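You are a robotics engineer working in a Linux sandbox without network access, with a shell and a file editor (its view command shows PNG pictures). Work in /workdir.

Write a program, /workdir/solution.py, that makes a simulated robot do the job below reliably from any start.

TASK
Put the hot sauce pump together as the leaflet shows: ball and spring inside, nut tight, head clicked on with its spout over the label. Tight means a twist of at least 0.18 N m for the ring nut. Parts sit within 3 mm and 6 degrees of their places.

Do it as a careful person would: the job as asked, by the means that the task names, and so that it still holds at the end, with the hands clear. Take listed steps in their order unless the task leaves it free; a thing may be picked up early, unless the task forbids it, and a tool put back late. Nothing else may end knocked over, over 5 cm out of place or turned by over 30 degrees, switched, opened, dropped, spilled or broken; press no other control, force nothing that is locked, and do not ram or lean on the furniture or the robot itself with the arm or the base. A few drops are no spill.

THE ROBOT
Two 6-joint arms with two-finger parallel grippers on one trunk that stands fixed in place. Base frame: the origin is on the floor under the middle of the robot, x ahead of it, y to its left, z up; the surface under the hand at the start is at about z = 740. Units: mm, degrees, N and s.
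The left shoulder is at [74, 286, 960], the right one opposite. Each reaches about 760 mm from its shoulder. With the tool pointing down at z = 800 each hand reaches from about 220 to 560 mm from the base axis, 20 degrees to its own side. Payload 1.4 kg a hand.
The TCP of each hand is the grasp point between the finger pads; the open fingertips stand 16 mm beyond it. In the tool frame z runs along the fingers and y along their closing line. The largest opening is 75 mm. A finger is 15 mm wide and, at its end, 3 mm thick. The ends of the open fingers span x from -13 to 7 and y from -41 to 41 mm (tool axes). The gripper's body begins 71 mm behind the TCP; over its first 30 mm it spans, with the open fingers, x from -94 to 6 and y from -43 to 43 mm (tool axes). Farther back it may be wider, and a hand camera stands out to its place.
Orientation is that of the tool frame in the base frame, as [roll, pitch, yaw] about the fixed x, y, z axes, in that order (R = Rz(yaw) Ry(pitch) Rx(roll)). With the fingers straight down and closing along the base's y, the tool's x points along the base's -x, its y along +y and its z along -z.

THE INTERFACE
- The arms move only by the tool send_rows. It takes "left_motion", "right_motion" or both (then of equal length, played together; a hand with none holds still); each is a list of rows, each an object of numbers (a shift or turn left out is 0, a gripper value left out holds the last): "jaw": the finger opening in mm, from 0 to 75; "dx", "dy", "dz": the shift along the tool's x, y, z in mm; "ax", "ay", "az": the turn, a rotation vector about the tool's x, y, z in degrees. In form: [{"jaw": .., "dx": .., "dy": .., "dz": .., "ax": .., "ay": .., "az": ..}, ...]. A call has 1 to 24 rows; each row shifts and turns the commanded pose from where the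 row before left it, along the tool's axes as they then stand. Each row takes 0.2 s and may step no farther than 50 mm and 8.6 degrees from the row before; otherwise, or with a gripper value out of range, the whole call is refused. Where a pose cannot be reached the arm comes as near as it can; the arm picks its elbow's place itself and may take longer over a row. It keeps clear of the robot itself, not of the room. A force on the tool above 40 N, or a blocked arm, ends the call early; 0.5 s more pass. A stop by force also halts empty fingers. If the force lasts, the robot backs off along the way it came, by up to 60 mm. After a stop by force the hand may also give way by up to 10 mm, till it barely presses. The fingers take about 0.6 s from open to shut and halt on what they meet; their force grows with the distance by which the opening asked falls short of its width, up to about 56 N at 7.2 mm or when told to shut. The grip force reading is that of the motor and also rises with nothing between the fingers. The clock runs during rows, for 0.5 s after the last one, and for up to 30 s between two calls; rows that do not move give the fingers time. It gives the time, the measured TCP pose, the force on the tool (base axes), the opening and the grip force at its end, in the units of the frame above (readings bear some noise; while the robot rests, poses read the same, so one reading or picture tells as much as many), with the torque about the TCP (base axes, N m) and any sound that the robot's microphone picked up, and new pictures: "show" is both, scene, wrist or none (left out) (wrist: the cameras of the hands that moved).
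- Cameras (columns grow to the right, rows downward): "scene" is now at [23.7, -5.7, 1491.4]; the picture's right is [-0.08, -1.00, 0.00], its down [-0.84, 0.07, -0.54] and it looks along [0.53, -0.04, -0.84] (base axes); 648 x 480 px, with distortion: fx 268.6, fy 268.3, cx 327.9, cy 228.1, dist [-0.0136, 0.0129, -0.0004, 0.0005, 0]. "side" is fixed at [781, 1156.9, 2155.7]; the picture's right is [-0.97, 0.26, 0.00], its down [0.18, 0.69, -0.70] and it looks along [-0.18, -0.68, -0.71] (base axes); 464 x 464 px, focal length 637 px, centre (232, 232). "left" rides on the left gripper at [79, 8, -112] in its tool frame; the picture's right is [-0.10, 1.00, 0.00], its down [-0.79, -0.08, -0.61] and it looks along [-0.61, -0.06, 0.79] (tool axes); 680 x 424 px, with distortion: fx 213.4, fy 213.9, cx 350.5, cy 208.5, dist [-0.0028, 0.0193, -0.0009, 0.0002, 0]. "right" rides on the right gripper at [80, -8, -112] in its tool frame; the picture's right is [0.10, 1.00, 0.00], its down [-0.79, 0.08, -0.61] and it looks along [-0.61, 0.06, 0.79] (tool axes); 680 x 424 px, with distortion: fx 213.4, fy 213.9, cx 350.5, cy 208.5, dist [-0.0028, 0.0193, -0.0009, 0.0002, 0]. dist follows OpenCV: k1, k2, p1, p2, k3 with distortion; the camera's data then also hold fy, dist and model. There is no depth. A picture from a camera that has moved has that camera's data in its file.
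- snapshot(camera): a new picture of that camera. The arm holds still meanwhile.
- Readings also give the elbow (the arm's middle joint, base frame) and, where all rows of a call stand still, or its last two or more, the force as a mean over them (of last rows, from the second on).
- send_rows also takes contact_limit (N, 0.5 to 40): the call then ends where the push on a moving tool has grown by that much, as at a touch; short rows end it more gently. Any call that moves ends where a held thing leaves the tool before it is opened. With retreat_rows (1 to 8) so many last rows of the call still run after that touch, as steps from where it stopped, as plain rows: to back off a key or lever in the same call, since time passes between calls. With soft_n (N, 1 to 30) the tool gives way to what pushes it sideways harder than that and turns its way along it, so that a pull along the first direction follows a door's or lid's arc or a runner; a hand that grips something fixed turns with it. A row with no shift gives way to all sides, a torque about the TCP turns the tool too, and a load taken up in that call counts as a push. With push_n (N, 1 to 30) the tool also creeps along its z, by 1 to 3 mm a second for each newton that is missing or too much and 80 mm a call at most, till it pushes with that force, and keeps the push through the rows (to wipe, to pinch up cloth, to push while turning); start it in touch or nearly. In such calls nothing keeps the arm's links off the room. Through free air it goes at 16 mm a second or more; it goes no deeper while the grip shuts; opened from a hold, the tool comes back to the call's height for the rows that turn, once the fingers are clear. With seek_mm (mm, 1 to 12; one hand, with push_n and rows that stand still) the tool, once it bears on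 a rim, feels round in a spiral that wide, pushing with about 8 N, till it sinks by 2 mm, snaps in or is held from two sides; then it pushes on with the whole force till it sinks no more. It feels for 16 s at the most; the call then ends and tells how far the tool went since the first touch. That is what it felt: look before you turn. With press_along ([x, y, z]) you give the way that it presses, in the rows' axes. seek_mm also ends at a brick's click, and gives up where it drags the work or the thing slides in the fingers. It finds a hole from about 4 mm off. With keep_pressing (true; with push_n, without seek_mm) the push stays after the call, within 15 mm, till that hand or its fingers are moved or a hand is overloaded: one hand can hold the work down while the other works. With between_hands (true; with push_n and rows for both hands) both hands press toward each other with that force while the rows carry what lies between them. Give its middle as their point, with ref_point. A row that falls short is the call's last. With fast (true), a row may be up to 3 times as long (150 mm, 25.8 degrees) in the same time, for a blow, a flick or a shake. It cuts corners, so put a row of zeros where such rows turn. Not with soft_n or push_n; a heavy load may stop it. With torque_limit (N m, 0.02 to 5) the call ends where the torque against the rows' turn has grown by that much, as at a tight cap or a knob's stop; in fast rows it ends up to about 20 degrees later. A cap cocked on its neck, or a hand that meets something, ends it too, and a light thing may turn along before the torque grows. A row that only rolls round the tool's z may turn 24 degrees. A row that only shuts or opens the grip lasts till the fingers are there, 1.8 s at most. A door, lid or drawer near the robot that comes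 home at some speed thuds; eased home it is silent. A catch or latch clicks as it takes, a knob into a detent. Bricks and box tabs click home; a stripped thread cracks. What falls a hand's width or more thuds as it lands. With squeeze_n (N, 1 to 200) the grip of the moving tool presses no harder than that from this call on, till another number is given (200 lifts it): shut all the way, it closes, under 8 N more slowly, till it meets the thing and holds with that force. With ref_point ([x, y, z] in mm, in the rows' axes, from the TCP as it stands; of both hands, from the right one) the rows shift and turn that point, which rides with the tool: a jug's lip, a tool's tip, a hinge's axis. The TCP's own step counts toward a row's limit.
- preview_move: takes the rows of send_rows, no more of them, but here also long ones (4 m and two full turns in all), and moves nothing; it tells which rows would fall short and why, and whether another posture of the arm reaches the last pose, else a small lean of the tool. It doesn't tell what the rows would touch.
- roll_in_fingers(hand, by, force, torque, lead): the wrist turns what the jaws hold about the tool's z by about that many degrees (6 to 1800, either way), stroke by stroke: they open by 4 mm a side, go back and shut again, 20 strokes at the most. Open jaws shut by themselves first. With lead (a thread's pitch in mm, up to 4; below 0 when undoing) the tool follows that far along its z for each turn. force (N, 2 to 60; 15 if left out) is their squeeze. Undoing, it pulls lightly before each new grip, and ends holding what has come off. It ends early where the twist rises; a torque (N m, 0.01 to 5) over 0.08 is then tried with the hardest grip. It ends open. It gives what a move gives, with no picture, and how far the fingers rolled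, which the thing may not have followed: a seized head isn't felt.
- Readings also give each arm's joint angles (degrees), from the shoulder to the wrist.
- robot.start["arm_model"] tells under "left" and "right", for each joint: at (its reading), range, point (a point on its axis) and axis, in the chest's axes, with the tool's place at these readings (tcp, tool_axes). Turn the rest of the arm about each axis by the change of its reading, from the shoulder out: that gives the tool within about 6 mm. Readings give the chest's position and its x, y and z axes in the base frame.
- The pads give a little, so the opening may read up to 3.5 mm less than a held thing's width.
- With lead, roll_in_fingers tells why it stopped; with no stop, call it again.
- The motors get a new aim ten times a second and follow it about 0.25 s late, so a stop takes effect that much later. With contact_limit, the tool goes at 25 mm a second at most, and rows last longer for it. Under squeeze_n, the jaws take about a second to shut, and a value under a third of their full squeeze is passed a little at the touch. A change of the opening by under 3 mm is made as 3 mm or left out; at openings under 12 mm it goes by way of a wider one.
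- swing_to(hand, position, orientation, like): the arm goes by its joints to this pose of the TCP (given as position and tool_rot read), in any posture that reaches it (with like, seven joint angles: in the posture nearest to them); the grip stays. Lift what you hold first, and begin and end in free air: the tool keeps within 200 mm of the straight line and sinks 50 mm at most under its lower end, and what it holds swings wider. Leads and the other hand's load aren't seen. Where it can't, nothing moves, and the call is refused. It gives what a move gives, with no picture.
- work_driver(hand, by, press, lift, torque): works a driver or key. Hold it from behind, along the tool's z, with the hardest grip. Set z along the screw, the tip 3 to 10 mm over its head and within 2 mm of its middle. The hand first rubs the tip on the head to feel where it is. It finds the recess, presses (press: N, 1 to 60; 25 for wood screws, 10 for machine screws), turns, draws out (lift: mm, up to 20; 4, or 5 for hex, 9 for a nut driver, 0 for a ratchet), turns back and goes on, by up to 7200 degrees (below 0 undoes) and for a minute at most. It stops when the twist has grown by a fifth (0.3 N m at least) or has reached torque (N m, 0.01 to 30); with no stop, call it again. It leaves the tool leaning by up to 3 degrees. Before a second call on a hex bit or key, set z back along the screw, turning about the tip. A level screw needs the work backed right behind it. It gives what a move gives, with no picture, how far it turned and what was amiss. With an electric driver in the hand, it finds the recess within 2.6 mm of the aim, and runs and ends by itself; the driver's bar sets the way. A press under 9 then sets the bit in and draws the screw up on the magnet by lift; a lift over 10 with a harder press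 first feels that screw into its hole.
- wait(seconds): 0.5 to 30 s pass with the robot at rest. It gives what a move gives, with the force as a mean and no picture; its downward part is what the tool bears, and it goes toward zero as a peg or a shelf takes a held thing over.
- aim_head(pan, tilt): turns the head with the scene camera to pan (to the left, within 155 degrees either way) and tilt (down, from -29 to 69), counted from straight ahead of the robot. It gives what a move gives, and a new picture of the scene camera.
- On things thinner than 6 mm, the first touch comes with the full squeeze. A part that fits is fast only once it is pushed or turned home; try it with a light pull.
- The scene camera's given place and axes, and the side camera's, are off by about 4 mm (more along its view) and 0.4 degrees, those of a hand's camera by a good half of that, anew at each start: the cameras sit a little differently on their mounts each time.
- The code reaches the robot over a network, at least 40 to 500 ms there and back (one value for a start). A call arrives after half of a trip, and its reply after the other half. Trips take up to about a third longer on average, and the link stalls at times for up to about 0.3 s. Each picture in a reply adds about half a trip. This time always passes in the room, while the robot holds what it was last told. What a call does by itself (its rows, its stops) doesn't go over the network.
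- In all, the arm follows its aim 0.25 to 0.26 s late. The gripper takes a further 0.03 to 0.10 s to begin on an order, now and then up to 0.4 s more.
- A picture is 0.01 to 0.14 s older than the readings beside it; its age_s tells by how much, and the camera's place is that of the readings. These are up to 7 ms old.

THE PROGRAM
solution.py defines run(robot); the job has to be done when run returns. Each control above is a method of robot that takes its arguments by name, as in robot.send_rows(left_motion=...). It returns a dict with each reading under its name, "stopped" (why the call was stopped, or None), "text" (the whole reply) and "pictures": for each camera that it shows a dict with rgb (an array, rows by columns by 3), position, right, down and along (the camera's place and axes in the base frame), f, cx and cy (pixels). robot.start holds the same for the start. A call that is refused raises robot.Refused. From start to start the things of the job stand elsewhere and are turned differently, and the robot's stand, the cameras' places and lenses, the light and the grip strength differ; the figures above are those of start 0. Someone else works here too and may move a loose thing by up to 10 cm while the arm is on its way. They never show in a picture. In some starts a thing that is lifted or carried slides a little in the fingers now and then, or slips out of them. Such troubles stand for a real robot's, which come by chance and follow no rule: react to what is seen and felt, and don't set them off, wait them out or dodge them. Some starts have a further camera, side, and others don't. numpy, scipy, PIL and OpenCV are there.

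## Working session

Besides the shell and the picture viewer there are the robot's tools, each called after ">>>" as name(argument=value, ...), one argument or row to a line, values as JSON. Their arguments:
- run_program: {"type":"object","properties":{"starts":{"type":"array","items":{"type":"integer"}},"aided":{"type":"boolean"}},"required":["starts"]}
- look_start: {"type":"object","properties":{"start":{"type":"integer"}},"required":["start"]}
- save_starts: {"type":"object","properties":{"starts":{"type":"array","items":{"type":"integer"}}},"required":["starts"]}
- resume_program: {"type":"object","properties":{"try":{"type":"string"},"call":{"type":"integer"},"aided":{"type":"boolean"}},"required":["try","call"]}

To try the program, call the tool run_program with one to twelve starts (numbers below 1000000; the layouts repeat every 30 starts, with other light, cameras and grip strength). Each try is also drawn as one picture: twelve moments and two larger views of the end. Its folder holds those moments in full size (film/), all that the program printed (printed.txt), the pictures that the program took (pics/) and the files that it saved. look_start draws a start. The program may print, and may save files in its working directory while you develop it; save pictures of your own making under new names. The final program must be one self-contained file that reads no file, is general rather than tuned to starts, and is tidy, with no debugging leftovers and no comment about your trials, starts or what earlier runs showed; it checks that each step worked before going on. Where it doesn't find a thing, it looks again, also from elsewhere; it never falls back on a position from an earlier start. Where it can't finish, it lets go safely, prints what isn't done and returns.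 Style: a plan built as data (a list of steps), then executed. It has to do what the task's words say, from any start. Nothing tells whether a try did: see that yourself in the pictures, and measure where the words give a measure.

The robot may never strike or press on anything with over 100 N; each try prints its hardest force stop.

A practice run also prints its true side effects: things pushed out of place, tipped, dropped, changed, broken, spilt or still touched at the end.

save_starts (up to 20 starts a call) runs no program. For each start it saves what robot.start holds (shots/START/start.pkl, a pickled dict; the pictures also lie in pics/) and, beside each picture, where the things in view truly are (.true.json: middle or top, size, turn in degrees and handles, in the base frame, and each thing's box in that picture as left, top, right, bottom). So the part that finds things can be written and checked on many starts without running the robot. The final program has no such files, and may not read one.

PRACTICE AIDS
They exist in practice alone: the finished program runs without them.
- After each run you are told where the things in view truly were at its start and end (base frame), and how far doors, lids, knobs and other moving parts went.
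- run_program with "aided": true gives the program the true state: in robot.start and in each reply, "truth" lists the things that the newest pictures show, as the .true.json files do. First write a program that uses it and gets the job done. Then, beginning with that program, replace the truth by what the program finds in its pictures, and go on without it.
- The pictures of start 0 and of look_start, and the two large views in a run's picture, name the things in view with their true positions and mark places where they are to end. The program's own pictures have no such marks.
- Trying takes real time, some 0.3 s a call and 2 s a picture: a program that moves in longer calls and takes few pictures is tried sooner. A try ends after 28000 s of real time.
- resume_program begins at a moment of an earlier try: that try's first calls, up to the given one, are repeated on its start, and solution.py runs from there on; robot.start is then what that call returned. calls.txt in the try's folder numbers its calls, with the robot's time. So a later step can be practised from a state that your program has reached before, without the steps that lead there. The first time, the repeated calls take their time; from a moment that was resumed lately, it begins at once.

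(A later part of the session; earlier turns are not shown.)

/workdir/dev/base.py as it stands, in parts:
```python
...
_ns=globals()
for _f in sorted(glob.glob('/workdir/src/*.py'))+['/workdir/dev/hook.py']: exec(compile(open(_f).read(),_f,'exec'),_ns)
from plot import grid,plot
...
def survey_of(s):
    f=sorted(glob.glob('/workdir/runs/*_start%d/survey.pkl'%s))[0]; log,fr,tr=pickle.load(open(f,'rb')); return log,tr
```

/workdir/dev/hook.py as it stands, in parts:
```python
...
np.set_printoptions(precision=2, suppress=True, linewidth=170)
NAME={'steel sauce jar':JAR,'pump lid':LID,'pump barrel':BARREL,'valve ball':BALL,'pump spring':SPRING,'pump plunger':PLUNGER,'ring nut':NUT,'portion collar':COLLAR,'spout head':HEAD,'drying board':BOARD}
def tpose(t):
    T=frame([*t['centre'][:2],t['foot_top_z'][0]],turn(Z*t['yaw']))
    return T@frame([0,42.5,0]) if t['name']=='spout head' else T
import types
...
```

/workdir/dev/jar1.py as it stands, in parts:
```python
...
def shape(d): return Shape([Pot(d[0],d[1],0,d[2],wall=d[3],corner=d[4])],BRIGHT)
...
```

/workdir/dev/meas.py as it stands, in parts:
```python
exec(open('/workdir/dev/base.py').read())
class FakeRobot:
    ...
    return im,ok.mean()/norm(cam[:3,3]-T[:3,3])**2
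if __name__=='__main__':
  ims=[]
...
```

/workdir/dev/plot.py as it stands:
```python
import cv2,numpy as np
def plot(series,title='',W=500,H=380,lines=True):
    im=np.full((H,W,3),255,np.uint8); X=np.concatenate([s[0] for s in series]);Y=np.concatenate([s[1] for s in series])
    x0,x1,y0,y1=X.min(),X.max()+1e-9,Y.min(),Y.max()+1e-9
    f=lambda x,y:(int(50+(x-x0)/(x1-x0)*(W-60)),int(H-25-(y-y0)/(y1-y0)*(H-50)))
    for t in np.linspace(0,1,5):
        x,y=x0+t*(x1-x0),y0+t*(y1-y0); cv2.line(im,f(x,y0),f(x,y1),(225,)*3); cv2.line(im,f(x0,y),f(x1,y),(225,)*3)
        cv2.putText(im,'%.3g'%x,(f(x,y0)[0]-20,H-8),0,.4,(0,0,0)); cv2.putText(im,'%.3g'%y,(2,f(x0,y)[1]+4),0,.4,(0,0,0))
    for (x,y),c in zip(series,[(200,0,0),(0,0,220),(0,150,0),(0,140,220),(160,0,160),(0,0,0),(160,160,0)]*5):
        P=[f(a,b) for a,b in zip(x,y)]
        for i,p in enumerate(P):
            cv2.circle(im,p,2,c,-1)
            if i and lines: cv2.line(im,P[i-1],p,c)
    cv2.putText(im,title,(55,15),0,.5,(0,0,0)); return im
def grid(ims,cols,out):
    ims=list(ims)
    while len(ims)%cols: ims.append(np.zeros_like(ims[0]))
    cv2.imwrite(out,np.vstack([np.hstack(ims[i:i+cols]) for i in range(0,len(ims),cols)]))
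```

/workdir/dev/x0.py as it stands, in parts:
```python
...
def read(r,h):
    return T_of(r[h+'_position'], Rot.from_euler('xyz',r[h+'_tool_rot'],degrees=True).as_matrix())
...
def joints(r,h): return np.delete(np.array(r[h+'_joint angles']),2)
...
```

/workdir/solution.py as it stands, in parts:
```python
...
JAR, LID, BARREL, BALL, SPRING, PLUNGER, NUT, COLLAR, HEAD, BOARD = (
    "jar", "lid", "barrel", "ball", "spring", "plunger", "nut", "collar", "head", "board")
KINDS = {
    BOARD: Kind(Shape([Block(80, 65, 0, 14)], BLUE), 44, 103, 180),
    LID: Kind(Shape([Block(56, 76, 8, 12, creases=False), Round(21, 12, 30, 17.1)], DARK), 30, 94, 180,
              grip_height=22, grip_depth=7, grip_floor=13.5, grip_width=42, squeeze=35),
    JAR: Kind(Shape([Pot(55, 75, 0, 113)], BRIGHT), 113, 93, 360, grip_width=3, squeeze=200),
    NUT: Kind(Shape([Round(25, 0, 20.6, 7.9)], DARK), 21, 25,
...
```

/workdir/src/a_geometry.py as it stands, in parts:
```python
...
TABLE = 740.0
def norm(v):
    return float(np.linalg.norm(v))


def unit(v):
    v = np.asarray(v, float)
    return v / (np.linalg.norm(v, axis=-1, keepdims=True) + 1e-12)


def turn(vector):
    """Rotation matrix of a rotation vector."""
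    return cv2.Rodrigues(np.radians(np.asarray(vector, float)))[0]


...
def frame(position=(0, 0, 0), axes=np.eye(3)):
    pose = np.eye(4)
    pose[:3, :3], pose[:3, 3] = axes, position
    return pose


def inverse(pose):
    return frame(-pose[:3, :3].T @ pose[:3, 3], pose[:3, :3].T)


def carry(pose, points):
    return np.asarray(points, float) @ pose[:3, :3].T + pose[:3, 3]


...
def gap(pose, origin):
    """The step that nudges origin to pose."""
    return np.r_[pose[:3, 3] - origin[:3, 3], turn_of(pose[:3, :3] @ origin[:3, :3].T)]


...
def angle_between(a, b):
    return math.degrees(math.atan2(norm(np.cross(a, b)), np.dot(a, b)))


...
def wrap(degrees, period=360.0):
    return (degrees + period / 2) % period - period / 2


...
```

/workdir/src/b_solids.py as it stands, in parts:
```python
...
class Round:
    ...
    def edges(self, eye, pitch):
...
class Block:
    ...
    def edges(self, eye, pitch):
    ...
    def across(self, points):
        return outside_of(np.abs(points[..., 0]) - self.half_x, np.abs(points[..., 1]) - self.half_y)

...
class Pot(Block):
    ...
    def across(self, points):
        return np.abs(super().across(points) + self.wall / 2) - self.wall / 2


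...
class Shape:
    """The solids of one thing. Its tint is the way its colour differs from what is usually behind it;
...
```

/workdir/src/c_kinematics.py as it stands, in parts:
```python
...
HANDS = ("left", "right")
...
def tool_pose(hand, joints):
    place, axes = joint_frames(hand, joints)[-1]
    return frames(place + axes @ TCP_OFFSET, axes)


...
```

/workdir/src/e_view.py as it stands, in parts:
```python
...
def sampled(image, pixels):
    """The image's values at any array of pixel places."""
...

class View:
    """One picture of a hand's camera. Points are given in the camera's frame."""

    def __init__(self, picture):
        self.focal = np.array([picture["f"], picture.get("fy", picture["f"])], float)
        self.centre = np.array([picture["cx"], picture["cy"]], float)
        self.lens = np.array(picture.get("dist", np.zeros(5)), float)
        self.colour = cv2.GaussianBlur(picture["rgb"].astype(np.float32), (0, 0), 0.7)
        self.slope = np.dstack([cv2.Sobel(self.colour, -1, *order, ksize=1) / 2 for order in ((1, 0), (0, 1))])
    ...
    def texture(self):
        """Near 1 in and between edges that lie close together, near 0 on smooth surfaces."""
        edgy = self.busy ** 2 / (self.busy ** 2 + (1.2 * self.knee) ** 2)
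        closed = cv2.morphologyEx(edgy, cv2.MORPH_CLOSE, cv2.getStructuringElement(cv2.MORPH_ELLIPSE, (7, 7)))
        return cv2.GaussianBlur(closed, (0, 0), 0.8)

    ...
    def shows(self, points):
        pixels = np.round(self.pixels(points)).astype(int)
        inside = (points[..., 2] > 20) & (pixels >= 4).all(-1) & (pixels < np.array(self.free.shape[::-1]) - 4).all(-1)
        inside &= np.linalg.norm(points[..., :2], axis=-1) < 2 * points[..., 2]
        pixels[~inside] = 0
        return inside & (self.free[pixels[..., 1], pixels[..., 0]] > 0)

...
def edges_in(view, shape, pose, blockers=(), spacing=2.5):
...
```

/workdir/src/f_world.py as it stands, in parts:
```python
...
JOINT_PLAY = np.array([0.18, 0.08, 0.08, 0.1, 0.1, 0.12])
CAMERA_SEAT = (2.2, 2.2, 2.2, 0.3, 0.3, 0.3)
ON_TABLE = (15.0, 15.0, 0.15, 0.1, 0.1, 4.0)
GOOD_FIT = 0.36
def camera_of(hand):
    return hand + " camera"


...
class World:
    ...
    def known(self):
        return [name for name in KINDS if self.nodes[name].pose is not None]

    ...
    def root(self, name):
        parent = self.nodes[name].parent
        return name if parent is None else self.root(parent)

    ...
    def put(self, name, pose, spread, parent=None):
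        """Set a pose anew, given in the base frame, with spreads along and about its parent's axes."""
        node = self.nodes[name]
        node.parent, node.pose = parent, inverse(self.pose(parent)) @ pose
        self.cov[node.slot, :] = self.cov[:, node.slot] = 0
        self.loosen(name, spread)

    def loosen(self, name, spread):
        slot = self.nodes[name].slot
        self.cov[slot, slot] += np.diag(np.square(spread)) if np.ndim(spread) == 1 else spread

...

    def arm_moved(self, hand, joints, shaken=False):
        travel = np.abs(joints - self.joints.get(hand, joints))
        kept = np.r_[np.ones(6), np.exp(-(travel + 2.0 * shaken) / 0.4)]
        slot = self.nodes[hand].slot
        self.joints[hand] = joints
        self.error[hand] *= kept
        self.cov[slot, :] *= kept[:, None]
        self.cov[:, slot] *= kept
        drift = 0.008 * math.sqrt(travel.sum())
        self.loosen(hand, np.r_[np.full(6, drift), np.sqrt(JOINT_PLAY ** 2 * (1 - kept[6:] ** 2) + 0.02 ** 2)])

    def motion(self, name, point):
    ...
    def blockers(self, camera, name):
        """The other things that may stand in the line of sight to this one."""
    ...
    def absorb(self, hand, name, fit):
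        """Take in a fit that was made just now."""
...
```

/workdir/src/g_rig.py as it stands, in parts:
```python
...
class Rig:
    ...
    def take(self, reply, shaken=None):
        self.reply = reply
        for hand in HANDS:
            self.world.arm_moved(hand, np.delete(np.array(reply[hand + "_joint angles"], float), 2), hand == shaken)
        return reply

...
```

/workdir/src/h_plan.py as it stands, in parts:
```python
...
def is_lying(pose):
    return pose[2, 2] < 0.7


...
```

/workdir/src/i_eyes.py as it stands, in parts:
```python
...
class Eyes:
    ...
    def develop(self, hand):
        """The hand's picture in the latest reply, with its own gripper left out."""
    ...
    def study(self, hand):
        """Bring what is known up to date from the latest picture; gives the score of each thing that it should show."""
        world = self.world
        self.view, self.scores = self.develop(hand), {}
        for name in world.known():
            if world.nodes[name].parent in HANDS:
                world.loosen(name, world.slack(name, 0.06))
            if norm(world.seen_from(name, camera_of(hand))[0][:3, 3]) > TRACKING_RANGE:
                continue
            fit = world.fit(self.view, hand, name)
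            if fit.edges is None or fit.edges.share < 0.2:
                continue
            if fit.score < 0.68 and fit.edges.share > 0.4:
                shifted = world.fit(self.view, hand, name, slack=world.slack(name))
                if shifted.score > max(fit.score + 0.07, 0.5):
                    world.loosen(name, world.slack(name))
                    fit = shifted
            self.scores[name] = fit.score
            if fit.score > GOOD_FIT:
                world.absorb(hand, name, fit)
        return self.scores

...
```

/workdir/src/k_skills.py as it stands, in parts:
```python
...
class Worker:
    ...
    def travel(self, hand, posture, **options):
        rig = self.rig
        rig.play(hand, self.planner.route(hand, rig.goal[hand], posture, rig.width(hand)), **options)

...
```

```bash
cd /workdir; cat > src/j_find.py <<'P'
# --------------------------------------------------------------------------- finding things
# Each picture's cue is laid over level slices above the table and averaged with the other pictures'.
# Where a slice shows the thing's cross-section, its edges are fitted to tell whether it is really there.

CELL = 3.0
WORK_AREA = np.array([(190.0, -660.0), (830.0, 560.0)])
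GROUND = np.stack(np.meshgrid(*[np.arange(low, high, CELL) for low, high in WORK_AREA.T], [TABLE], indexing="ij"), -1)[:, :, 0]
SEARCH_RANGE = 680.0


def step_up(value, threshold, softness):
    return np.clip(0.5 + (value - threshold) / (2 * softness), 0, 1)


def cue_image(view, cue, table_colour):
    red, green, blue = np.moveaxis(view.colour / table_colour + 0.05, -1, 0)
    if cue == "dark":
        return step_up(-np.maximum.reduce([red, green, blue]), -0.72, 0.1)
    if cue == "white":
        return step_up(np.minimum.reduce([red, green, blue]), 1.22, 0.1)
    if cue == "red":
        return step_up(1 - green / red, 0.3, 0.1) * step_up(blue / green, 0.8, 0.1)
    if cue == "blue":
        return step_up(1 - red / blue, 0.25, 0.1)
    if cue == "bench":
        return np.maximum(step_up(1 - blue / red, 0.2, 0.08), step_up(1 - np.maximum(red, blue) / green, 0.1, 0.05))
    return step_up(view.texture, 0.55, 0.3)


def stances(name):
    """Poses in which a thing may rest over the origin, each with the heights at which to look for it."""
    kind = KINDS[name]
    yaws = np.arange(-125, -55, 2.5) if name == LEAFLET else np.arange(0, kind.symmetry or 1, 7.5)
    found = [(frame(axes=turn(yaw * Z)), kind.levels) for yaw in yaws]
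    if kind.lying:
        height, tilt = kind.lying
        on_side = frame((0, kind.height / 2, height), turn(tilt * X))
        found += [(frame(axes=turn(yaw * Z)) @ on_side, (round(height - 2),)) for yaw in range(0, 360, 15)]
    return found


def cross_section(name, stance, level):
    """Weights that compare a slice's cells within the thing with those around it."""
    kind = KINDS[name]
    reach = int((max(kind.radius, kind.height / 2 * is_lying(stance)) + 24) / CELL)
    cells = CELL * np.stack(np.mgrid[-reach:reach + 1, -reach:reach + 1], -1)
    outside = kind.shape.distance(carry(inverse(stance), np.dstack([cells, np.full(cells.shape[:2], level)])))
    within, around = outside < 1, (outside > 7) & (outside < 17)
    return (within / within.sum()).astype(np.float32), (around / around.sum()).astype(np.float32)


@dataclass
class Shot:
    hand: str
    joints: np.ndarray
    view: View


class Finder:
    def __init__(self, world):
        self.world = world

    def floor(self, points):
        """The height above the table of whatever a thing would stand on at these points."""
        height = np.zeros(points.shape[:-1])
        for name in self.world.known():
            if KINDS[name].plate and self.world.root(name) not in HANDS:
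                pose = self.world.pose(name)
                over = KINDS[name].shape.solids[0].across(carry(inverse(pose), points)) < 5
                height[over] = np.maximum(height[over], pose[2, 3] + KINDS[name].plate - TABLE)
        return height

    def unexplained(self, shot, cue):
        """The part of a picture that shows neither the gripper nor anything known, flat tops apart."""
        world, free = self.world, shot.view.free.copy()
        for name in world.known():
            pose, kind = inverse(world.camera_at(shot)) @ world.pose(name), KINDS[name]
            for solid in kind.shape.solids:
                ahead = carry(pose, Shape([solid]).edges(inverse(pose)[:3, 3], 6.0)[0])
                ahead = ahead[(ahead[:, 2] > 20) & (np.linalg.norm(ahead[:, :2], axis=1) < 6 * ahead[:, 2])]
                if len(ahead) > 2:
                    hull = cv2.convexHull(np.round(shot.view.pixels(ahead)).astype(np.int32))
                    cv2.polylines(free, [hull], True, 0, 7)
                    if not (kind.plate and solid is kind.shape.solids[0] and cue != kind.cue):
                        cv2.fillConvexPoly(free, hull, 0)
        return free.astype(np.float32)

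    def slices(self, shots, wanted):
        """For each cue and level that is wanted, the share of the pictures that show the cue at each cell."""
        ground = GROUND + self.floor(GROUND)[..., None] * Z
        sums = {key: np.stack([np.full(GROUND.shape[:2], 0.02), np.full(GROUND.shape[:2], 0.1)]) for key in wanted}
        for shot in shots:
            view, back = shot.view, inverse(self.world.camera_at(shot))
            free = self.unexplained(shot, wanted[0][0])
            table_colour = self.table_colour(shot)
            images = {cue: cue_image(view, cue, table_colour) for cue in {cue for cue, _ in wanted}}
            for cue, level in wanted:
                ahead = carry(back, ground + level * Z)
                distance = np.linalg.norm(ahead, axis=-1)
                seen = (distance < SEARCH_RANGE) & (ahead[..., 2] > 0.42 * distance)
                pixels = view.pixels(ahead[seen])
                weight = sampled(free, pixels) * (400 / np.maximum(distance[seen], 300)) ** 2
                sums[cue, level][:, seen] += weight * sampled(images[cue], pixels), weight
        return {key: (total / weight).astype(np.float32) for key, (total, weight) in sums.items()}

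    def table_colour(self, shot):
        ahead = carry(inverse(self.world.camera_at(shot)), GROUND[20:160:6, 30:-30:6])
        pixels = shot.view.pixels(ahead[shot.view.shows(ahead)])
        return np.median(sampled(shot.view.colour, pixels) if len(pixels) > 20 else shot.view.colour[:200].reshape(-1, 3), 0)

    def guesses(self, name, shots):
        """The likeliest poses of a thing, with how well the slices match."""
        cue, options = KINDS[name].cue, stances(name)
        slices = self.slices(shots, [(cue, level) for level in {z for _, levels in options for z in levels}] + [("bench", 0)])
        peaks = []
        for stance, levels in options:
            match = 0.0
            for level in levels:
                within, around = cross_section(name, stance, level)
                match += cv2.filter2D(slices[cue, level], -1, within - around) / len(levels)
            match -= cv2.filter2D(slices["bench", 0], -1, around)
            tops = np.argwhere((match == ndimage.maximum_filter(match, 9)) & (match > 0.6 * match.max()))
            peaks += [(match[i, j], frame(GROUND[i, j] + self.floor(GROUND[i, j][None])[0] * Z) @ stance) for i, j in tops]
        found = []
        for match, pose in sorted(peaks, key=lambda peak: -peak[0])[:200]:
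            if all(norm(gap(pose, other) / (25, 25, 25, 50, 50, 50)) > 1 for _, other in found):
                found.append((match, pose))
        return [guess for guess in found[:5] if guess[0] > max(0.7 * found[0][0], 0.1)]

    def trial(self, name, pose, shots, most):
        """A copy of the world with the thing fitted to the pictures that show it best, and their mean score."""
        world = copy.deepcopy(self.world)
        world.put(name, pose, ON_TABLE)
        kind, ranked, total, weights = KINDS[name], [], 0.0, 0.05
        for shot in shots:
            ahead = inverse(world.camera_at(shot)) @ pose
            if norm(ahead[:3, 3]) < SEARCH_RANGE:
                world.revisit(shot)
                share = edges_in(shot.view, kind.shape, ahead, world.blockers(camera_of(shot.hand), name), 6.0).share
                ranked.append((share ** 2 * (400 / max(norm(ahead[:3, 3]), 300)) ** 2, shot))
        for weight, shot in sorted(ranked, key=lambda entry: -entry[0])[:most]:
            if weight > 0.08:
                world.revisit(shot)
                fit = world.fit(shot.view, shot.hand, name)
                if fit.score > GOOD_FIT:
                    world.absorb(shot.hand, name, fit)
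                total, weights = total + weight * fit.score, weights + weight
        for hand in HANDS:
            world.revisit(Shot(hand, self.world.joints[hand], None))
        return total / weights, world

    def find(self, name, shots):
        """Search the pictures for a thing that is not known; tells whether it was found."""
        guesses = self.guesses(name, shots)
        if name == LEAFLET and guesses:
            self.world.put(name, guesses[0][1], ON_TABLE)
            return True
        trials = [(*self.trial(name, pose, shots, 4), match) for match, pose in guesses]
        self.report(name, guesses, trials)
        trials = [trial for trial in trials if trial[0] > GOOD_FIT + 0.05]
        if trials:
            best = max(trials, key=lambda trial: trial[0] + 0.5 * trial[2])[1]
            self.world.adopt(self.trial(name, best.pose(name), shots, 12)[1])
        return bool(trials)

    def report(self, *things):
        pass

    def label_shown(self, shots):
        """How much red the pictures show where the label should be, and how well they see that side."""
        total, weights = 0.0, 0.0
        for shot in shots:
            pose = inverse(self.world.camera_at(shot)) @ self.world.pose(JAR)
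            ahead = carry(pose, LABEL)
            facing = pose[:3, 1] @ unit(ahead.mean(0))
            seen = shot.view.shows(ahead)
            if facing > 0.1 and seen.sum() > 6:
                red = sampled(cue_image(shot.view, "red", self.table_colour(shot)), shot.view.pixels(ahead[seen]))
                total, weights = total + facing * red.sum() / len(seen), weights + facing * seen.mean()
        return total / max(weights, 1e-6), weights


P
python - <<'P'
def sub(f,a,b,c=1):
    s=open(f).read(); assert a in s,(f,a); open(f,'w').write(s.replace(a,b,c))
sub('src/f_world.py','''    def arm_moved(self, hand, joints, shaken=False):''','''    def adopt(self, other):
        self.nodes, self.cov, self.error = other.nodes, other.cov, other.error

    def arm_moved(self, hand, joints, shaken=False, drift=0.008):''')
sub('src/f_world.py','''        drift = 0.008 * math.sqrt(travel.sum())
        self.loosen(hand, np.r_[np.full(6, drift), np.sqrt(JOINT_PLAY ** 2 * (1 - kept[6:] ** 2) + 0.02 ** 2)])
''','''        play = np.sqrt(JOINT_PLAY ** 2 * (1 - kept[6:] ** 2) + 0.02 ** 2)
        self.loosen(hand, np.r_[np.full(6, drift * math.sqrt(travel.sum())), play])

    def revisit(self, shot):
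        """Take the arm to stand as it stood for an earlier picture."""
        self.arm_moved(shot.hand, shot.joints, drift=0.0)

    def camera_at(self, shot):
        return tool_pose(shot.hand, shot.joints + self.error[shot.hand][:6]) @ self.nodes[camera_of(shot.hand)].pose
''')
sub('src/f_world.py','ON_TABLE = (15.0, 15.0, 0.15, 0.1, 0.1, 4.0)','ON_TABLE = (8.0, 8.0, 0.15, 0.1, 0.1, 4.0)')
sub('src/i_eyes.py','''            if norm(world.seen_from''','''            if name == LEAFLET or norm(world.seen_from''')
sub('dev/hook.py',"'drying board':BOARD}","'drying board':BOARD,'pump leaflet':LEAFLET}")
sub('dev/hook.py',"    return T@frame([0,42.5,0])","    if t['name']=='pump leaflet': return T@frame([0,-96.5,0])\n    return T@frame([0,42.5,0])")
P
cat > dev/fd.py <<'P'
exec(open('/workdir/dev/base.py').read())
class FakeRobot:
    Refused=Exception
    def __init__(s,st): s.start=st
def truth_of(s):
    log,tr=survey_of(s); return log,{NAME.get(k,k):v for k,v in tr.items()}
def err(W,n,t):
    T=W.pose(n); 
    if t['tilt']: return carry(T,Z*KINDS[n].height/2)[:2]-t['centre'][:2],angle_between(T[:3,2],Z)-t['tilt']
    g=gap(T,tpose(t)); return g[:3],(wrap(g[5],KINDS[n].symmetry) if KINDS[n].symmetry else angle_between(T[:3,2],Z))
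def load(s):
    log,tr=truth_of(s); w=Worker(FakeRobot(log[0])); shots=[]
    for h,r in log[1:]:
        w.rig.take(r); shots.append(Shot(h,w.world.joints[h],w.eyes.develop(h)))
    return w,shots,tr
if __name__=='__main__':
  V='-v' in sys.argv
  for s in map(int,[a for a in sys.argv[1:] if a[0]!='-']):
    w,shots,tr=load(s); F=Finder(w.world); t0=time.time(); rep={}
    def report(n,g,t):
        rep[n]=' '.join('[%s%.2f %.2f%s]'%('*' if norm(carry(x[1].pose(n),Z*KINDS[n].height/2)[:2]-(tr[n]['centre'][:2] if n!=HEAD else tpose(tr[n])[:2,3]))<12 else '',x[2],x[0],'L'*int(is_lying(x[1].pose(n)))) for x in t)
    F.report=report; print('== start',s); ts={}
    for n in KINDS: t=time.time(); F.find(n,shots); ts[n]=time.time()-t
    for n in KINDS:
        if n in w.world.known():
            e,a=err(w.world,n,tr[n]); bad=norm(e)>(6 if n!=LEAFLET else 15) or abs(a)>5
        else: e,a,bad='NOT FOUND',0,True
        if bad or V: print('  ','!!' if bad else '  ',n,e,'%.1f'%a,rep.get(n,''),'%.1fs'%ts[n])
    a=F.label_shown(shots); w.world.nodes[JAR].pose=w.world.pose(JAR)@frame(axes=turn(Z*180)); b=F.label_shown(shots)
    if abs(wrap(gap(w.world.pose(JAR),tpose(tr[JAR]))[5]))<90: a,b=b,a
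    print('   label side %.2f/%.2f other %.2f/%.2f'%(*a,*b),'time %.0f'%(time.time()-t0))
P
python dev/fd.py -v 4 10
```

```text
== start 4
   !! lid [-5.97  8.25 -0.01] 1.4 [*0.69 0.72] [0.50 0.30] [0.49 0.29] 1.7s
   !! board [2.21 7.05 0.07] 1.1 [*0.85 0.47] [*0.83 0.53] [0.62 0.24] [0.62 0.26] 2.2s
      leaflet [-7.87 11.41  0.  ] 0.0  0.8s
      jar [-0.94  4.05 -0.06] 0.9 [*0.62 0.77] 1.4s
   !! nut [8.18 4.96 0.06] 0.0 [*0.85 0.74] 0.5s
   !! head [-11.77  13.     0.01] 1.8 [0.46 0.68] [0.36 0.43] [0.34 0.45] 1.6s
   !! collar [-1.92  8.59 -0.03] 0.0 [*0.68 0.69] 0.6s
   !! barrel NOT FOUND 0.0 [0.41 0.20L] [0.40 0.20L] [0.38 0.28L] [0.38 0.21L] [0.38 0.24L] 2.4s
   !! plunger NOT FOUND 0.0 [0.64 0.30L] [0.61 0.28L] [0.60 0.22L] [0.60 0.23L] [0.53 0.29L] 1.7s
   !! spring [ 0.59  9.79 -0.03] 0.0 [*0.66 0.39L] [*0.66 0.39L] [*0.61 0.68] [*0.61 0.37L] [*0.61 0.36L] 1.0s
      ball [-0.62  4.17 -0.02] 0.0 [*0.91 0.55] [0.68 0.56] 0.6s
   label side 0.00/0.00 other 0.00/0.66 time 15
== start 10
      lid [-5.16 -0.53  0.03] -0.4 [*0.81 0.70] [*0.68 0.71] 1.2s
   !! board [-8.83 -2.02  0.03] -0.1 [*0.93 0.50] [*0.90 0.60] 1.4s
      leaflet [ -9.22 -10.24   0.  ] 0.5  0.8s
      jar [-4.37 -1.62 -0.2 ] -0.5 [0.45 0.13] [*0.42 0.68] [0.32 0.19] 1.6s
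   !! nut [-9.27 -0.85  0.09] 0.0 [*0.56 0.82] 0.6s
      head [-5.43 -0.51 -0.03] -0.6 [*0.59 0.76] 1.3s
      collar [-5.28 -0.15  0.01] 0.0 [*0.74 0.68] 0.6s
   !! barrel [-10.44  -3.67   0.02] 0.2 [0.64 0.21L] [0.63 0.21L] [*0.52 0.67] 1.9s
   !! plunger [-7.84 -0.75] -0.4 [*0.70 0.53L] [0.64 0.36L] 1.3s
   !! spring NOT FOUND 0.0 [*0.72 0.27L] [*0.72 0.27L] [*0.68 0.28L] [*0.68 0.26L] [*0.67 0.28L] 0.9s
   !! ball [-9.84 -2.84 -0.02] 0.0 [*0.85 0.47] 0.5s
   label side 0.82/2.10 other 0.00/0.71 time 12
```

```bash
cd /workdir; python - <<'P'
def sub(f,a,b,c=1):
    s=open(f).read(); assert a in s,(f,a); open(f,'w').write(s.replace(a,b,c))
sub('src/j_find.py','''        found = []
        for match, pose in sorted(peaks, key=lambda peak: -peak[0])[:200]:
            if all(norm(gap(pose, other) / (25, 25, 25, 50, 50, 50)) > 1 for _, other in found):
                found.append((match, pose))
        return [guess for guess in found[:5] if guess[0] > max(0.7 * found[0][0], 0.1)]
''','''        standing, lying = [], []
        for match, pose in sorted(peaks, key=lambda peak: -peak[0]):
            found = lying if is_lying(pose) else standing
            if len(found) < 4 and match > max([0.12] + [0.65 * best for best, _ in found]):
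                if all(norm(gap(pose, other) / (25, 25, 25, 50, 50, 50)) > 1 for _, other in found):
                    found.append((match, pose))
        return standing + lying[:3]
''')
sub('dev/fd.py','''    for n in KINDS:
        if n in w.world.known():
            e,a=err(w.world,n,tr[n]); bad=norm(e)>(6 if n!=LEAFLET else 15)''','''    A=aligned(w.world,tr)
    for n in KINDS:
        if n in w.world.known():
            e,a=err(w.world,n,tr[n],A); bad=norm(e)>(5 if n!=LEAFLET else 15)''')
sub('dev/fd.py','''def err(W,n,t):
    T=W.pose(n); ''','''def aligned(W,tr):
    ns=[n for n in (LID,BOARD,JAR,NUT,HEAD,COLLAR) if n in W.known() and norm(W.pose(n)[:2,3]-tpose(tr[n])[:2,3])<30]
    a=np.array([W.pose(n)[:3,3] for n in ns]); b=np.array([tpose(tr[n])[:3,3] for n in ns]); p,q=a-a.mean(0),b-b.mean(0)
    R=turn(Z*math.degrees(math.atan2(np.cross(p,q)[:,2].sum(),(p*q).sum()))); return frame(b.mean(0)-R@a.mean(0),R)
def err(W,n,t,A):
    T=A@W.pose(n); ''')
sub('dev/fd.py',"else tpose(tr[n])[:2,3]))<12","else tpose(tr[n])[:2,3]))<20")
P
(python dev/fd.py -v 0 1 2 3 4 5 6 7 > v/f1.txt &  python dev/fd.py -v 8 9 10 11 12 13 14 15 > v/f2.txt; wait); grep -h "==\|!!\|label" v/f1.txt v/f2.txt | cut -c1-200
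```

```text
== start 0
   !! leaflet [40.73  1.6  -0.03] -2.6  0.7s
   !! spring NOT FOUND 0.0 [0.51 0.33] [0.36 0.30] [0.62 0.23L] [0.62 0.26L] [0.51 0.35L] 1.2s
   label side 0.74/1.99 other 0.00/0.00 time 20
== start 1
   label side 0.00/0.00 other 0.00/3.11 time 20
== start 2
   !! spring NOT FOUND 0.0 [0.39 0.21] [0.36 0.29] [0.35 0.19] [0.34 0.32] [0.44 0.23L] [0.44 0.22L] [0.44 0.21L] 1.3s
   label side 0.51/0.47 other 0.00/2.63 time 18
== start 3
   !! barrel [ 5.53 -5.73 -0.1 ] 0.5 [*0.65 0.75] [0.47 0.24L] [0.42 0.25L] [0.39 0.23L] 2.2s
   label side 0.74/0.93 other 0.00/0.00 time 18
== start 4
   !! barrel [ 5.    0.36 -0.15] 0.3 [*0.33 0.72] [0.32 0.17] [0.29 0.14] [0.27 0.11] [0.41 0.20L] [0.40 0.20L] [0.38 0.28L] 2.8s
   label side 0.00/0.00 other 0.00/0.66 time 19
== start 5
   !! ball [-124.24   91.05   13.9 ] 0.0 [*0.82 0.57] [0.72 0.64] [0.61 0.39] 1.0s
   label side 0.72/1.89 other 0.00/0.00 time 18
== start 6
   !! leaflet [  0.91 -18.97   0.  ] 1.3  0.7s
   !! spring NOT FOUND 0.0 [*0.49 0.37] [0.46 0.21] [0.44 0.20] [0.39 0.25] [*0.62 0.31L] [*0.62 0.29L] [*0.61 0.26L] 1.2s
   label side 0.73/2.95 other 0.00/0.00 time 18
== start 7
   !! leaflet [-556.94  179.63    0.01] 12.0  0.7s
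   !! barrel NOT FOUND 0.0 [0.48 0.21] [0.46 0.24] [0.45 0.26] [0.43 0.33] [0.65 0.33L] [0.64 0.36L] [0.64 0.36L] 2.2s
   !! ball [  11.04 -203.81   14.  ] 0.0 [0.67 0.51] [0.64 0.41] [0.54 0.42] [0.51 0.32] 0.5s
   label side 0.73/1.79 other 0.00/1.04 time 16
== start 8
   label side 0.62/1.73 other 0.00/0.00 time 20
== start 9
   !! leaflet [-437.95  408.78    0.  ] 0.2  0.7s
   label side 0.72/2.73 other 0.00/0.00 time 20
== start 10
   label side 0.83/2.10 other 0.00/0.71 time 17
== start 11
   !! spring [ 13.32  -5.05 -13.91] 0.0 [0.42 0.29] [*0.31 0.50] [0.30 0.21] [0.29 0.23] [0.53 0.16L] [0.53 0.37L] [0.52 0.39L] 1.2s
   !! ball [160.14 -38.02  13.91] 0.0 [*0.82 0.52] [0.79 0.65] 1.0s
   label side 0.62/0.51 other 0.00/1.76 time 16
== start 12
   label side 0.53/1.57 other 0.00/0.00 time 19
== start 13
   !! ball [269.54  32.44 -14.02] 0.0 [*0.63 0.50] [0.58 0.54] [0.55 0.24] [0.55 0.24] 1.0s
   label side 0.00/0.00 other 0.00/2.11 time 16
== start 14
   !! ball [ 43.7  115.97  13.8 ] 0.0 [*0.81 0.50] [0.71 0.65] [0.65 0.41] [0.63 0.28] 1.0s
   label side 0.59/1.55 other 0.00/0.00 time 17
== start 15
   !! spring NOT FOUND 0.0 [0.49 0.23] [0.45 0.20] [0.45 0.24] [0.43 0.18] [*0.53 0.28L] [*0.53 0.29L] [0.53 0.32L] 1.1s
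   label side 0.81/2.70 other 0.00/0.00 time 17
```

```bash
cd /workdir; python - <<'P'
def sub(f,a,b,c=1):
    s=open(f).read(); assert a in s,(f,a); open(f,'w').write(s.replace(a,b,c))
sub('src/e_view.py','''        """Near 1 in and between edges that lie close together, near 0 on smooth surfaces."""
        edgy = self.busy ** 2 / (self.busy ** 2 + (1.2 * self.knee) ** 2)
''','''        """Near 1 in and between edges that lie close together, near 0 on smooth or wholly blue surfaces."""
        not_blue = cv2.dilate(step_up(self.colour[..., 0] / (self.colour[..., 2] + 1), 0.78, 0.08), np.ones((3, 3)))
        edgy = not_blue * self.busy ** 2 / (self.busy ** 2 + (1.2 * self.knee) ** 2)
''')
sub('src/j_find.py','''def step_up(value, threshold, softness):
    return np.clip(0.5 + (value - threshold) / (2 * softness), 0, 1)


''','')
sub('src/e_view.py','''class View:''','''def step_up(value, threshold, softness):
    return np.clip(0.5 + (value - threshold) / (2 * softness), 0, 1)


class View:''')
sub('src/j_find.py','for solid in kind.shape.solids:\n','for solid in kind.shape.solids[:1 if name == BOARD else None]:\n')
sub('src/j_find.py','(830.0, 560.0)','(860.0, 560.0)')
sub('src/j_find.py','''            tops = np.argwhere''','''            if name == LEAFLET:
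                match[GROUND[..., 0] < LEAFLET_FROM] = 0
            tops = np.argwhere''')
sub('src/j_find.py','SEARCH_RANGE = 680.0\n','SEARCH_RANGE = 680.0\nLEAFLET_FROM = 560.0\n')
P
cat > dev/sl.py <<'P'
exec(open('/workdir/dev/fd.py').read().split("if __name__")[0])
ims=[]
for a in sys.argv[1:]:
    s,name=a.split(':'); w,shots,tr=load(int(s)); F=Finder(w.world)
    for n in KINDS:
        if n==name: break
        F.find(n,shots)
    k=KINDS[name]; sl=F.slices(shots,[(k.cue,l) for l in set(k.levels)]); A=inverse(aligned(w.world,tr)); p=(A@tpose(tr[name]))[:3,3]
    for key,m in sl.items():
        im=cv2.cvtColor(cv2.resize((m*255).astype(np.uint8),None,fx=1.5,fy=1.5),cv2.COLOR_GRAY2BGR); c=(p[:2]-WORK_AREA[0])/CELL*1.5
        cv2.circle(im,(int(c[1]),int(c[0])),18,(0,0,255)); im=im[::-1,::-1].copy(); cv2.putText(im,a+str(key),(5,15),0,.5,(0,255,255)); ims.append(im)
grid(ims,2,'v/a.png')
P
python dev/sl.py 7:barrel 4:barrel 7:leaflet 0:leaflet 15:spring
```

```text
(no output)
```

View /workdir/v/a.png

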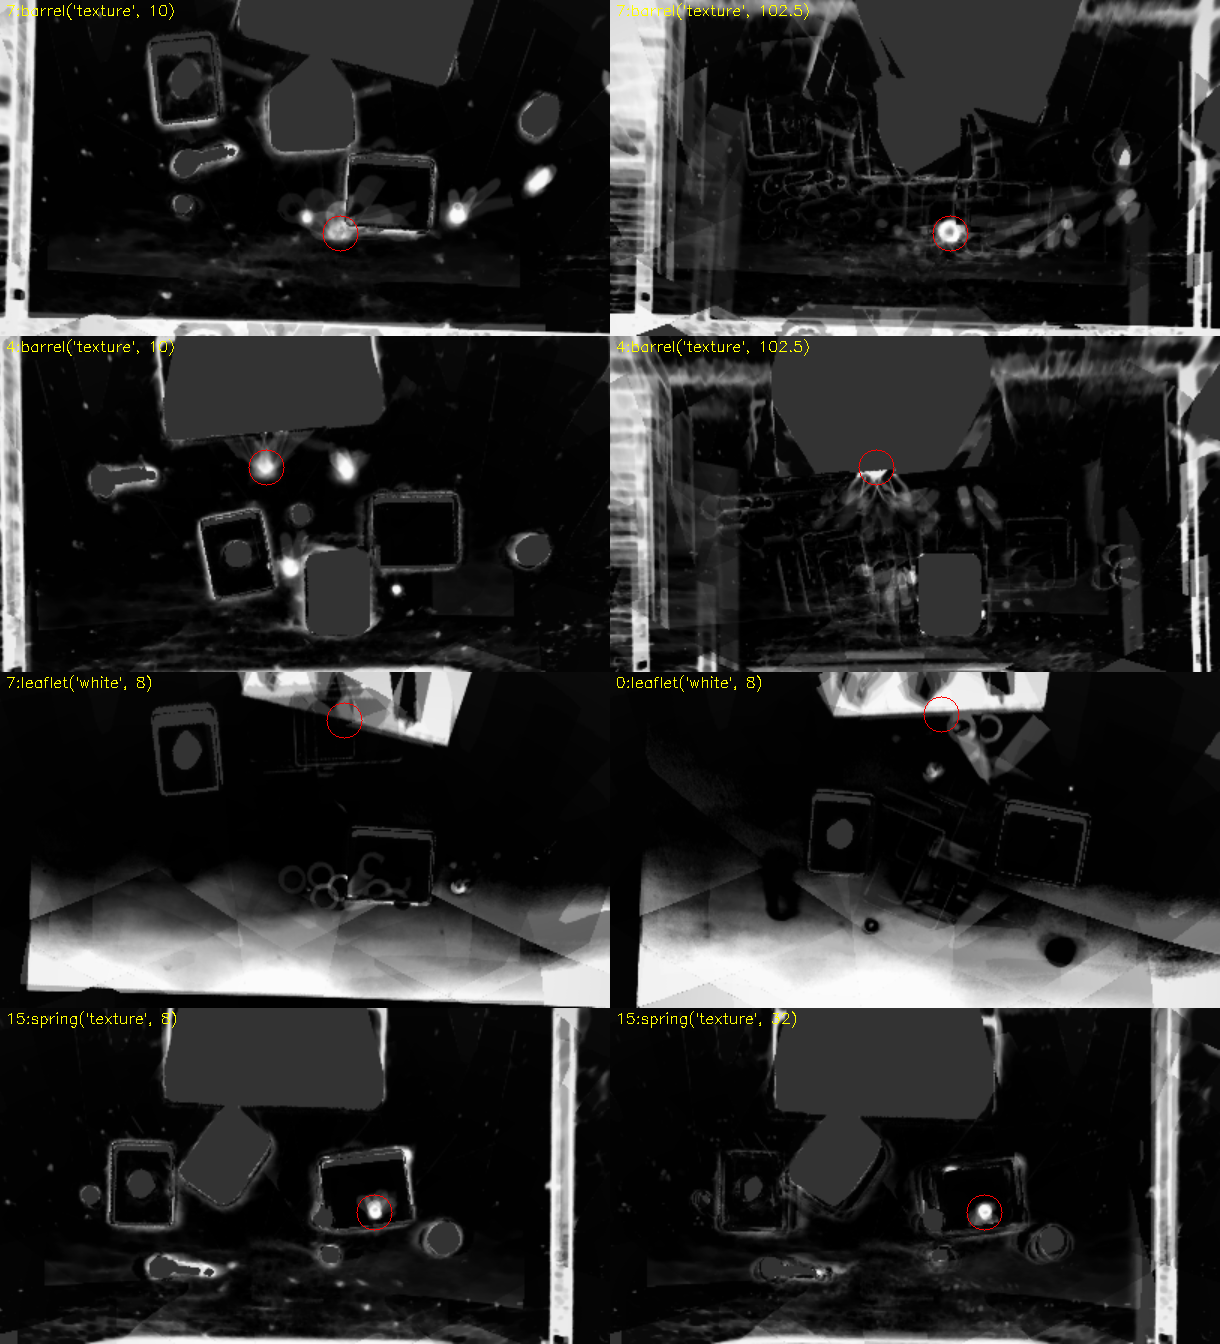

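```bash
cd /workdir; cat > dev/fall.sh <<'P'
(python dev/fd.py -v 0 1 2 3 4 5 6 7 > v/f1.txt &  python dev/fd.py -v 8 9 10 11 12 13 14 15 > v/f2.txt; wait); cat v/f1.txt v/f2.txt > v/f.txt
P
bash dev/fall.sh; grep -h "==\|!!" v/f.txt | cut -c1-200; grep -h "spring\|ball" v/f.txt | cut -c1-160
```

```text
== start 0
== start 1
   !! leaflet [94.2  -0.62  0.01] 4.0  0.7s
== start 2
== start 3
   !! barrel [ 5.53 -5.73 -0.1 ] 0.5 [*0.65 0.75] [0.48 0.24L] [0.46 0.22L] [0.39 0.24L] 2.4s
== start 4
   !! barrel [ 5.    0.36 -0.15] 0.3 [*0.33 0.72] [0.32 0.17] [0.29 0.14] [0.27 0.11] [0.41 0.20L] [0.40 0.20L] [0.38 0.28L] 3.3s
== start 5
== start 6
== start 7
   !! spring [-2.65 -4.64 -0.  ] 0.0 [0.63 0.57] [0.49 0.22] [0.49 0.27] [0.49 0.18] [0.79 0.44L] [0.79 0.46L] [0.66 0.30L] 1.0s
== start 8
== start 9
   !! leaflet [ 71.45 -32.49   0.01] 0.2  0.6s
== start 10
== start 11
   !! spring [ 13.23  -5.18 -13.91] 0.0 [0.42 0.29] [*0.31 0.48] [0.29 0.26] [0.53 0.16L] [0.53 0.37L] [0.52 0.39L] 1.2s
== start 12
== start 13
   !! ball [269.54  32.44 -14.02] 0.0 [*0.67 0.50] [0.58 0.54] [0.55 0.24] [0.55 0.24] 1.1s
== start 14
== start 15
      spring [ 0.66 -2.22 -0.1 ] 0.0 [0.67 0.47] [*0.66 0.33L] [*0.66 0.35L] [*0.59 0.29L] 1.3s
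      ball [-1.9  -0.82 -0.05] 0.0 [0.85 0.48] 0.8s
      spring [-1.64 -2.05  0.04] 0.1 [*0.59 0.57] [0.46 0.27] [0.46 0.19] [0.45 0.20] [*0.69 0.28L] [*0.69 0.29L] [*0.65 0.26L] 1.3s
      ball [-1.04 -0.45 -0.04] 0.0 [*0.85 0.61] [0.61 0.26] [0.57 0.21] [0.56 0.24] 1.5s
      spring [-1.27 -1.27 -0.09] 0.0 [0.39 0.21] [*0.38 0.56] [0.37 0.32] [0.35 0.19] [0.44 0.21L] [0.44 0.19L] [0.41 0.12L] 1.2s
      ball [-1.43 -1.64 -0.05] 0.0 [*0.77 0.58] [0.56 0.38] [0.55 0.29] [0.54 0.40] 1.1s
      spring [-0.23 -2.5  -0.04] 0.0 [*0.60 0.52] [0.41 0.26] [*0.65 0.40L] [*0.65 0.38L] [*0.56 0.27L] 1.4s
      ball [-1.01 -2.45 -0.03] 0.0 [*0.90 0.55] [0.59 0.46] 1.0s
      spring [ 1.33 -1.14 -0.05] 0.0 [*0.61 0.68] [0.54 0.25] [0.41 0.20] [0.41 0.20] [*0.66 0.39L] [*0.66 0.39L] [*0.61 0.37L] 1.6s
      ball [-2.39 -0.98 -0.03] 0.0 [*0.91 0.59] [0.60 0.26] 0.8s
      spring [-0.98 -1.96  0.03] 0.1 [*0.63 0.66] [0.44 0.24] [*0.71 0.32L] [*0.71 0.31L] [*0.70 0.32L] 1.4s
      ball [-3.12 -0.61  0.01] 0.0 [*0.82 0.58] [0.61 0.39] 0.7s
      spring [ 0.33 -3.14 -0.  ] 0.0 [*0.56 0.50] [0.46 0.22] [0.44 0.20] [0.39 0.25] [*0.74 0.31L] [*0.74 0.31L] [*0.69 0.28L] 1.8s
      ball [-1.27 -3.95 -0.01] 0.0 [*0.85 0.52] [0.58 0.38] [0.57 0.43] [0.56 0.33] 1.7s
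   !! spring [-2.65 -4.64 -0.  ] 0.0 [0.63 0.57] [0.49 0.22] [0.49 0.27] [0.49 0.18] [0.79 0.44L] [0.79 0.46L] [0.66 0.30L] 1.0s
      ball [0.96 0.5  0.02] 0.0 [*0.85 0.64] [0.62 0.41] 0.6s
      spring [-0.71 -1.83  0.  ] 0.0 [*0.72 0.68] [*0.77 0.28L] [*0.77 0.29L] [*0.72 0.28L] 1.2s
      ball [-2.26 -2.02 -0.  ] 0.0 [0.86 0.60] 0.7s
      spring [-2.24  0.9   0.01] 0.0 [*0.62 0.56] [0.45 0.23] [0.45 0.26] [0.43 0.22] [0.70 0.30L] [0.70 0.31L] [*0.68 0.31L] 1.4s
      ball [-1.14  0.14  0.01] 0.0 [0.85 0.53] 0.8s
      spring [-0.51  0.36  0.04] 0.1 [*0.61 0.54] [*0.72 0.27L] [*0.72 0.27L] [*0.68 0.28L] 1.3s
      ball [-2.57 -0.98 -0.02] 0.0 [*0.85 0.48] 0.8s
   !! spring [ 13.23  -5.18 -13.91] 0.0 [0.42 0.29] [*0.31 0.48] [0.29 0.26] [0.53 0.16L] [0.53 0.37L] [0.52 0.39L] 1.2s
      ball [-2.42 -0.07  0.03] 0.0 [*0.82 0.52] 1.0s
      spring [-1.44 -2.24] -0.0 [*0.46 0.24] [0.45 0.29] [0.43 0.19] [0.40 0.23] [*0.70 0.50L] [*0.70 0.50L] [*0.62 0.22L] 1.5s
      ball [-3.76 -0.76  0.02] 0.0 [*0.80 0.51] [0.56 0.29] [0.55 0.23] 1.1s
      spring [-2.06 -0.27  0.  ] 0.1 [0.70 0.51] [0.50 0.18] [0.47 0.19] [*0.74 0.24L] [*0.74 0.24L] [0.70 0.27L] 1.3s
   !! ball [269.54  32.44 -14.02] 0.0 [*0.67 0.50] [0.58 0.54] [0.55 0.24] [0.55 0.24] 1.1s
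      spring [-1.56  1.32] -0.0 [*0.45 0.28] [0.42 0.24] [0.41 0.24] [*0.40 0.27] [*0.64 0.43L] [*0.64 0.44L] [0.64 0.29L] 1.5s
      ball [-2.27  1.29  0.02] 0.0 [*0.82 0.52] [0.65 0.40] [0.63 0.28] [0.63 0.31] 1.0s
      spring [ 0.9  -3.03  0.03] 0.1 [*0.74 0.67] [0.49 0.23] [*0.60 0.34L] [*0.60 0.33L] [*0.59 0.32L] 1.4s
      ball [-3.96  0.02  0.04] 0.0 [*0.66 0.46] [0.58 0.22] [0.57 0.22] [0.55 0.25] 1.6s
```

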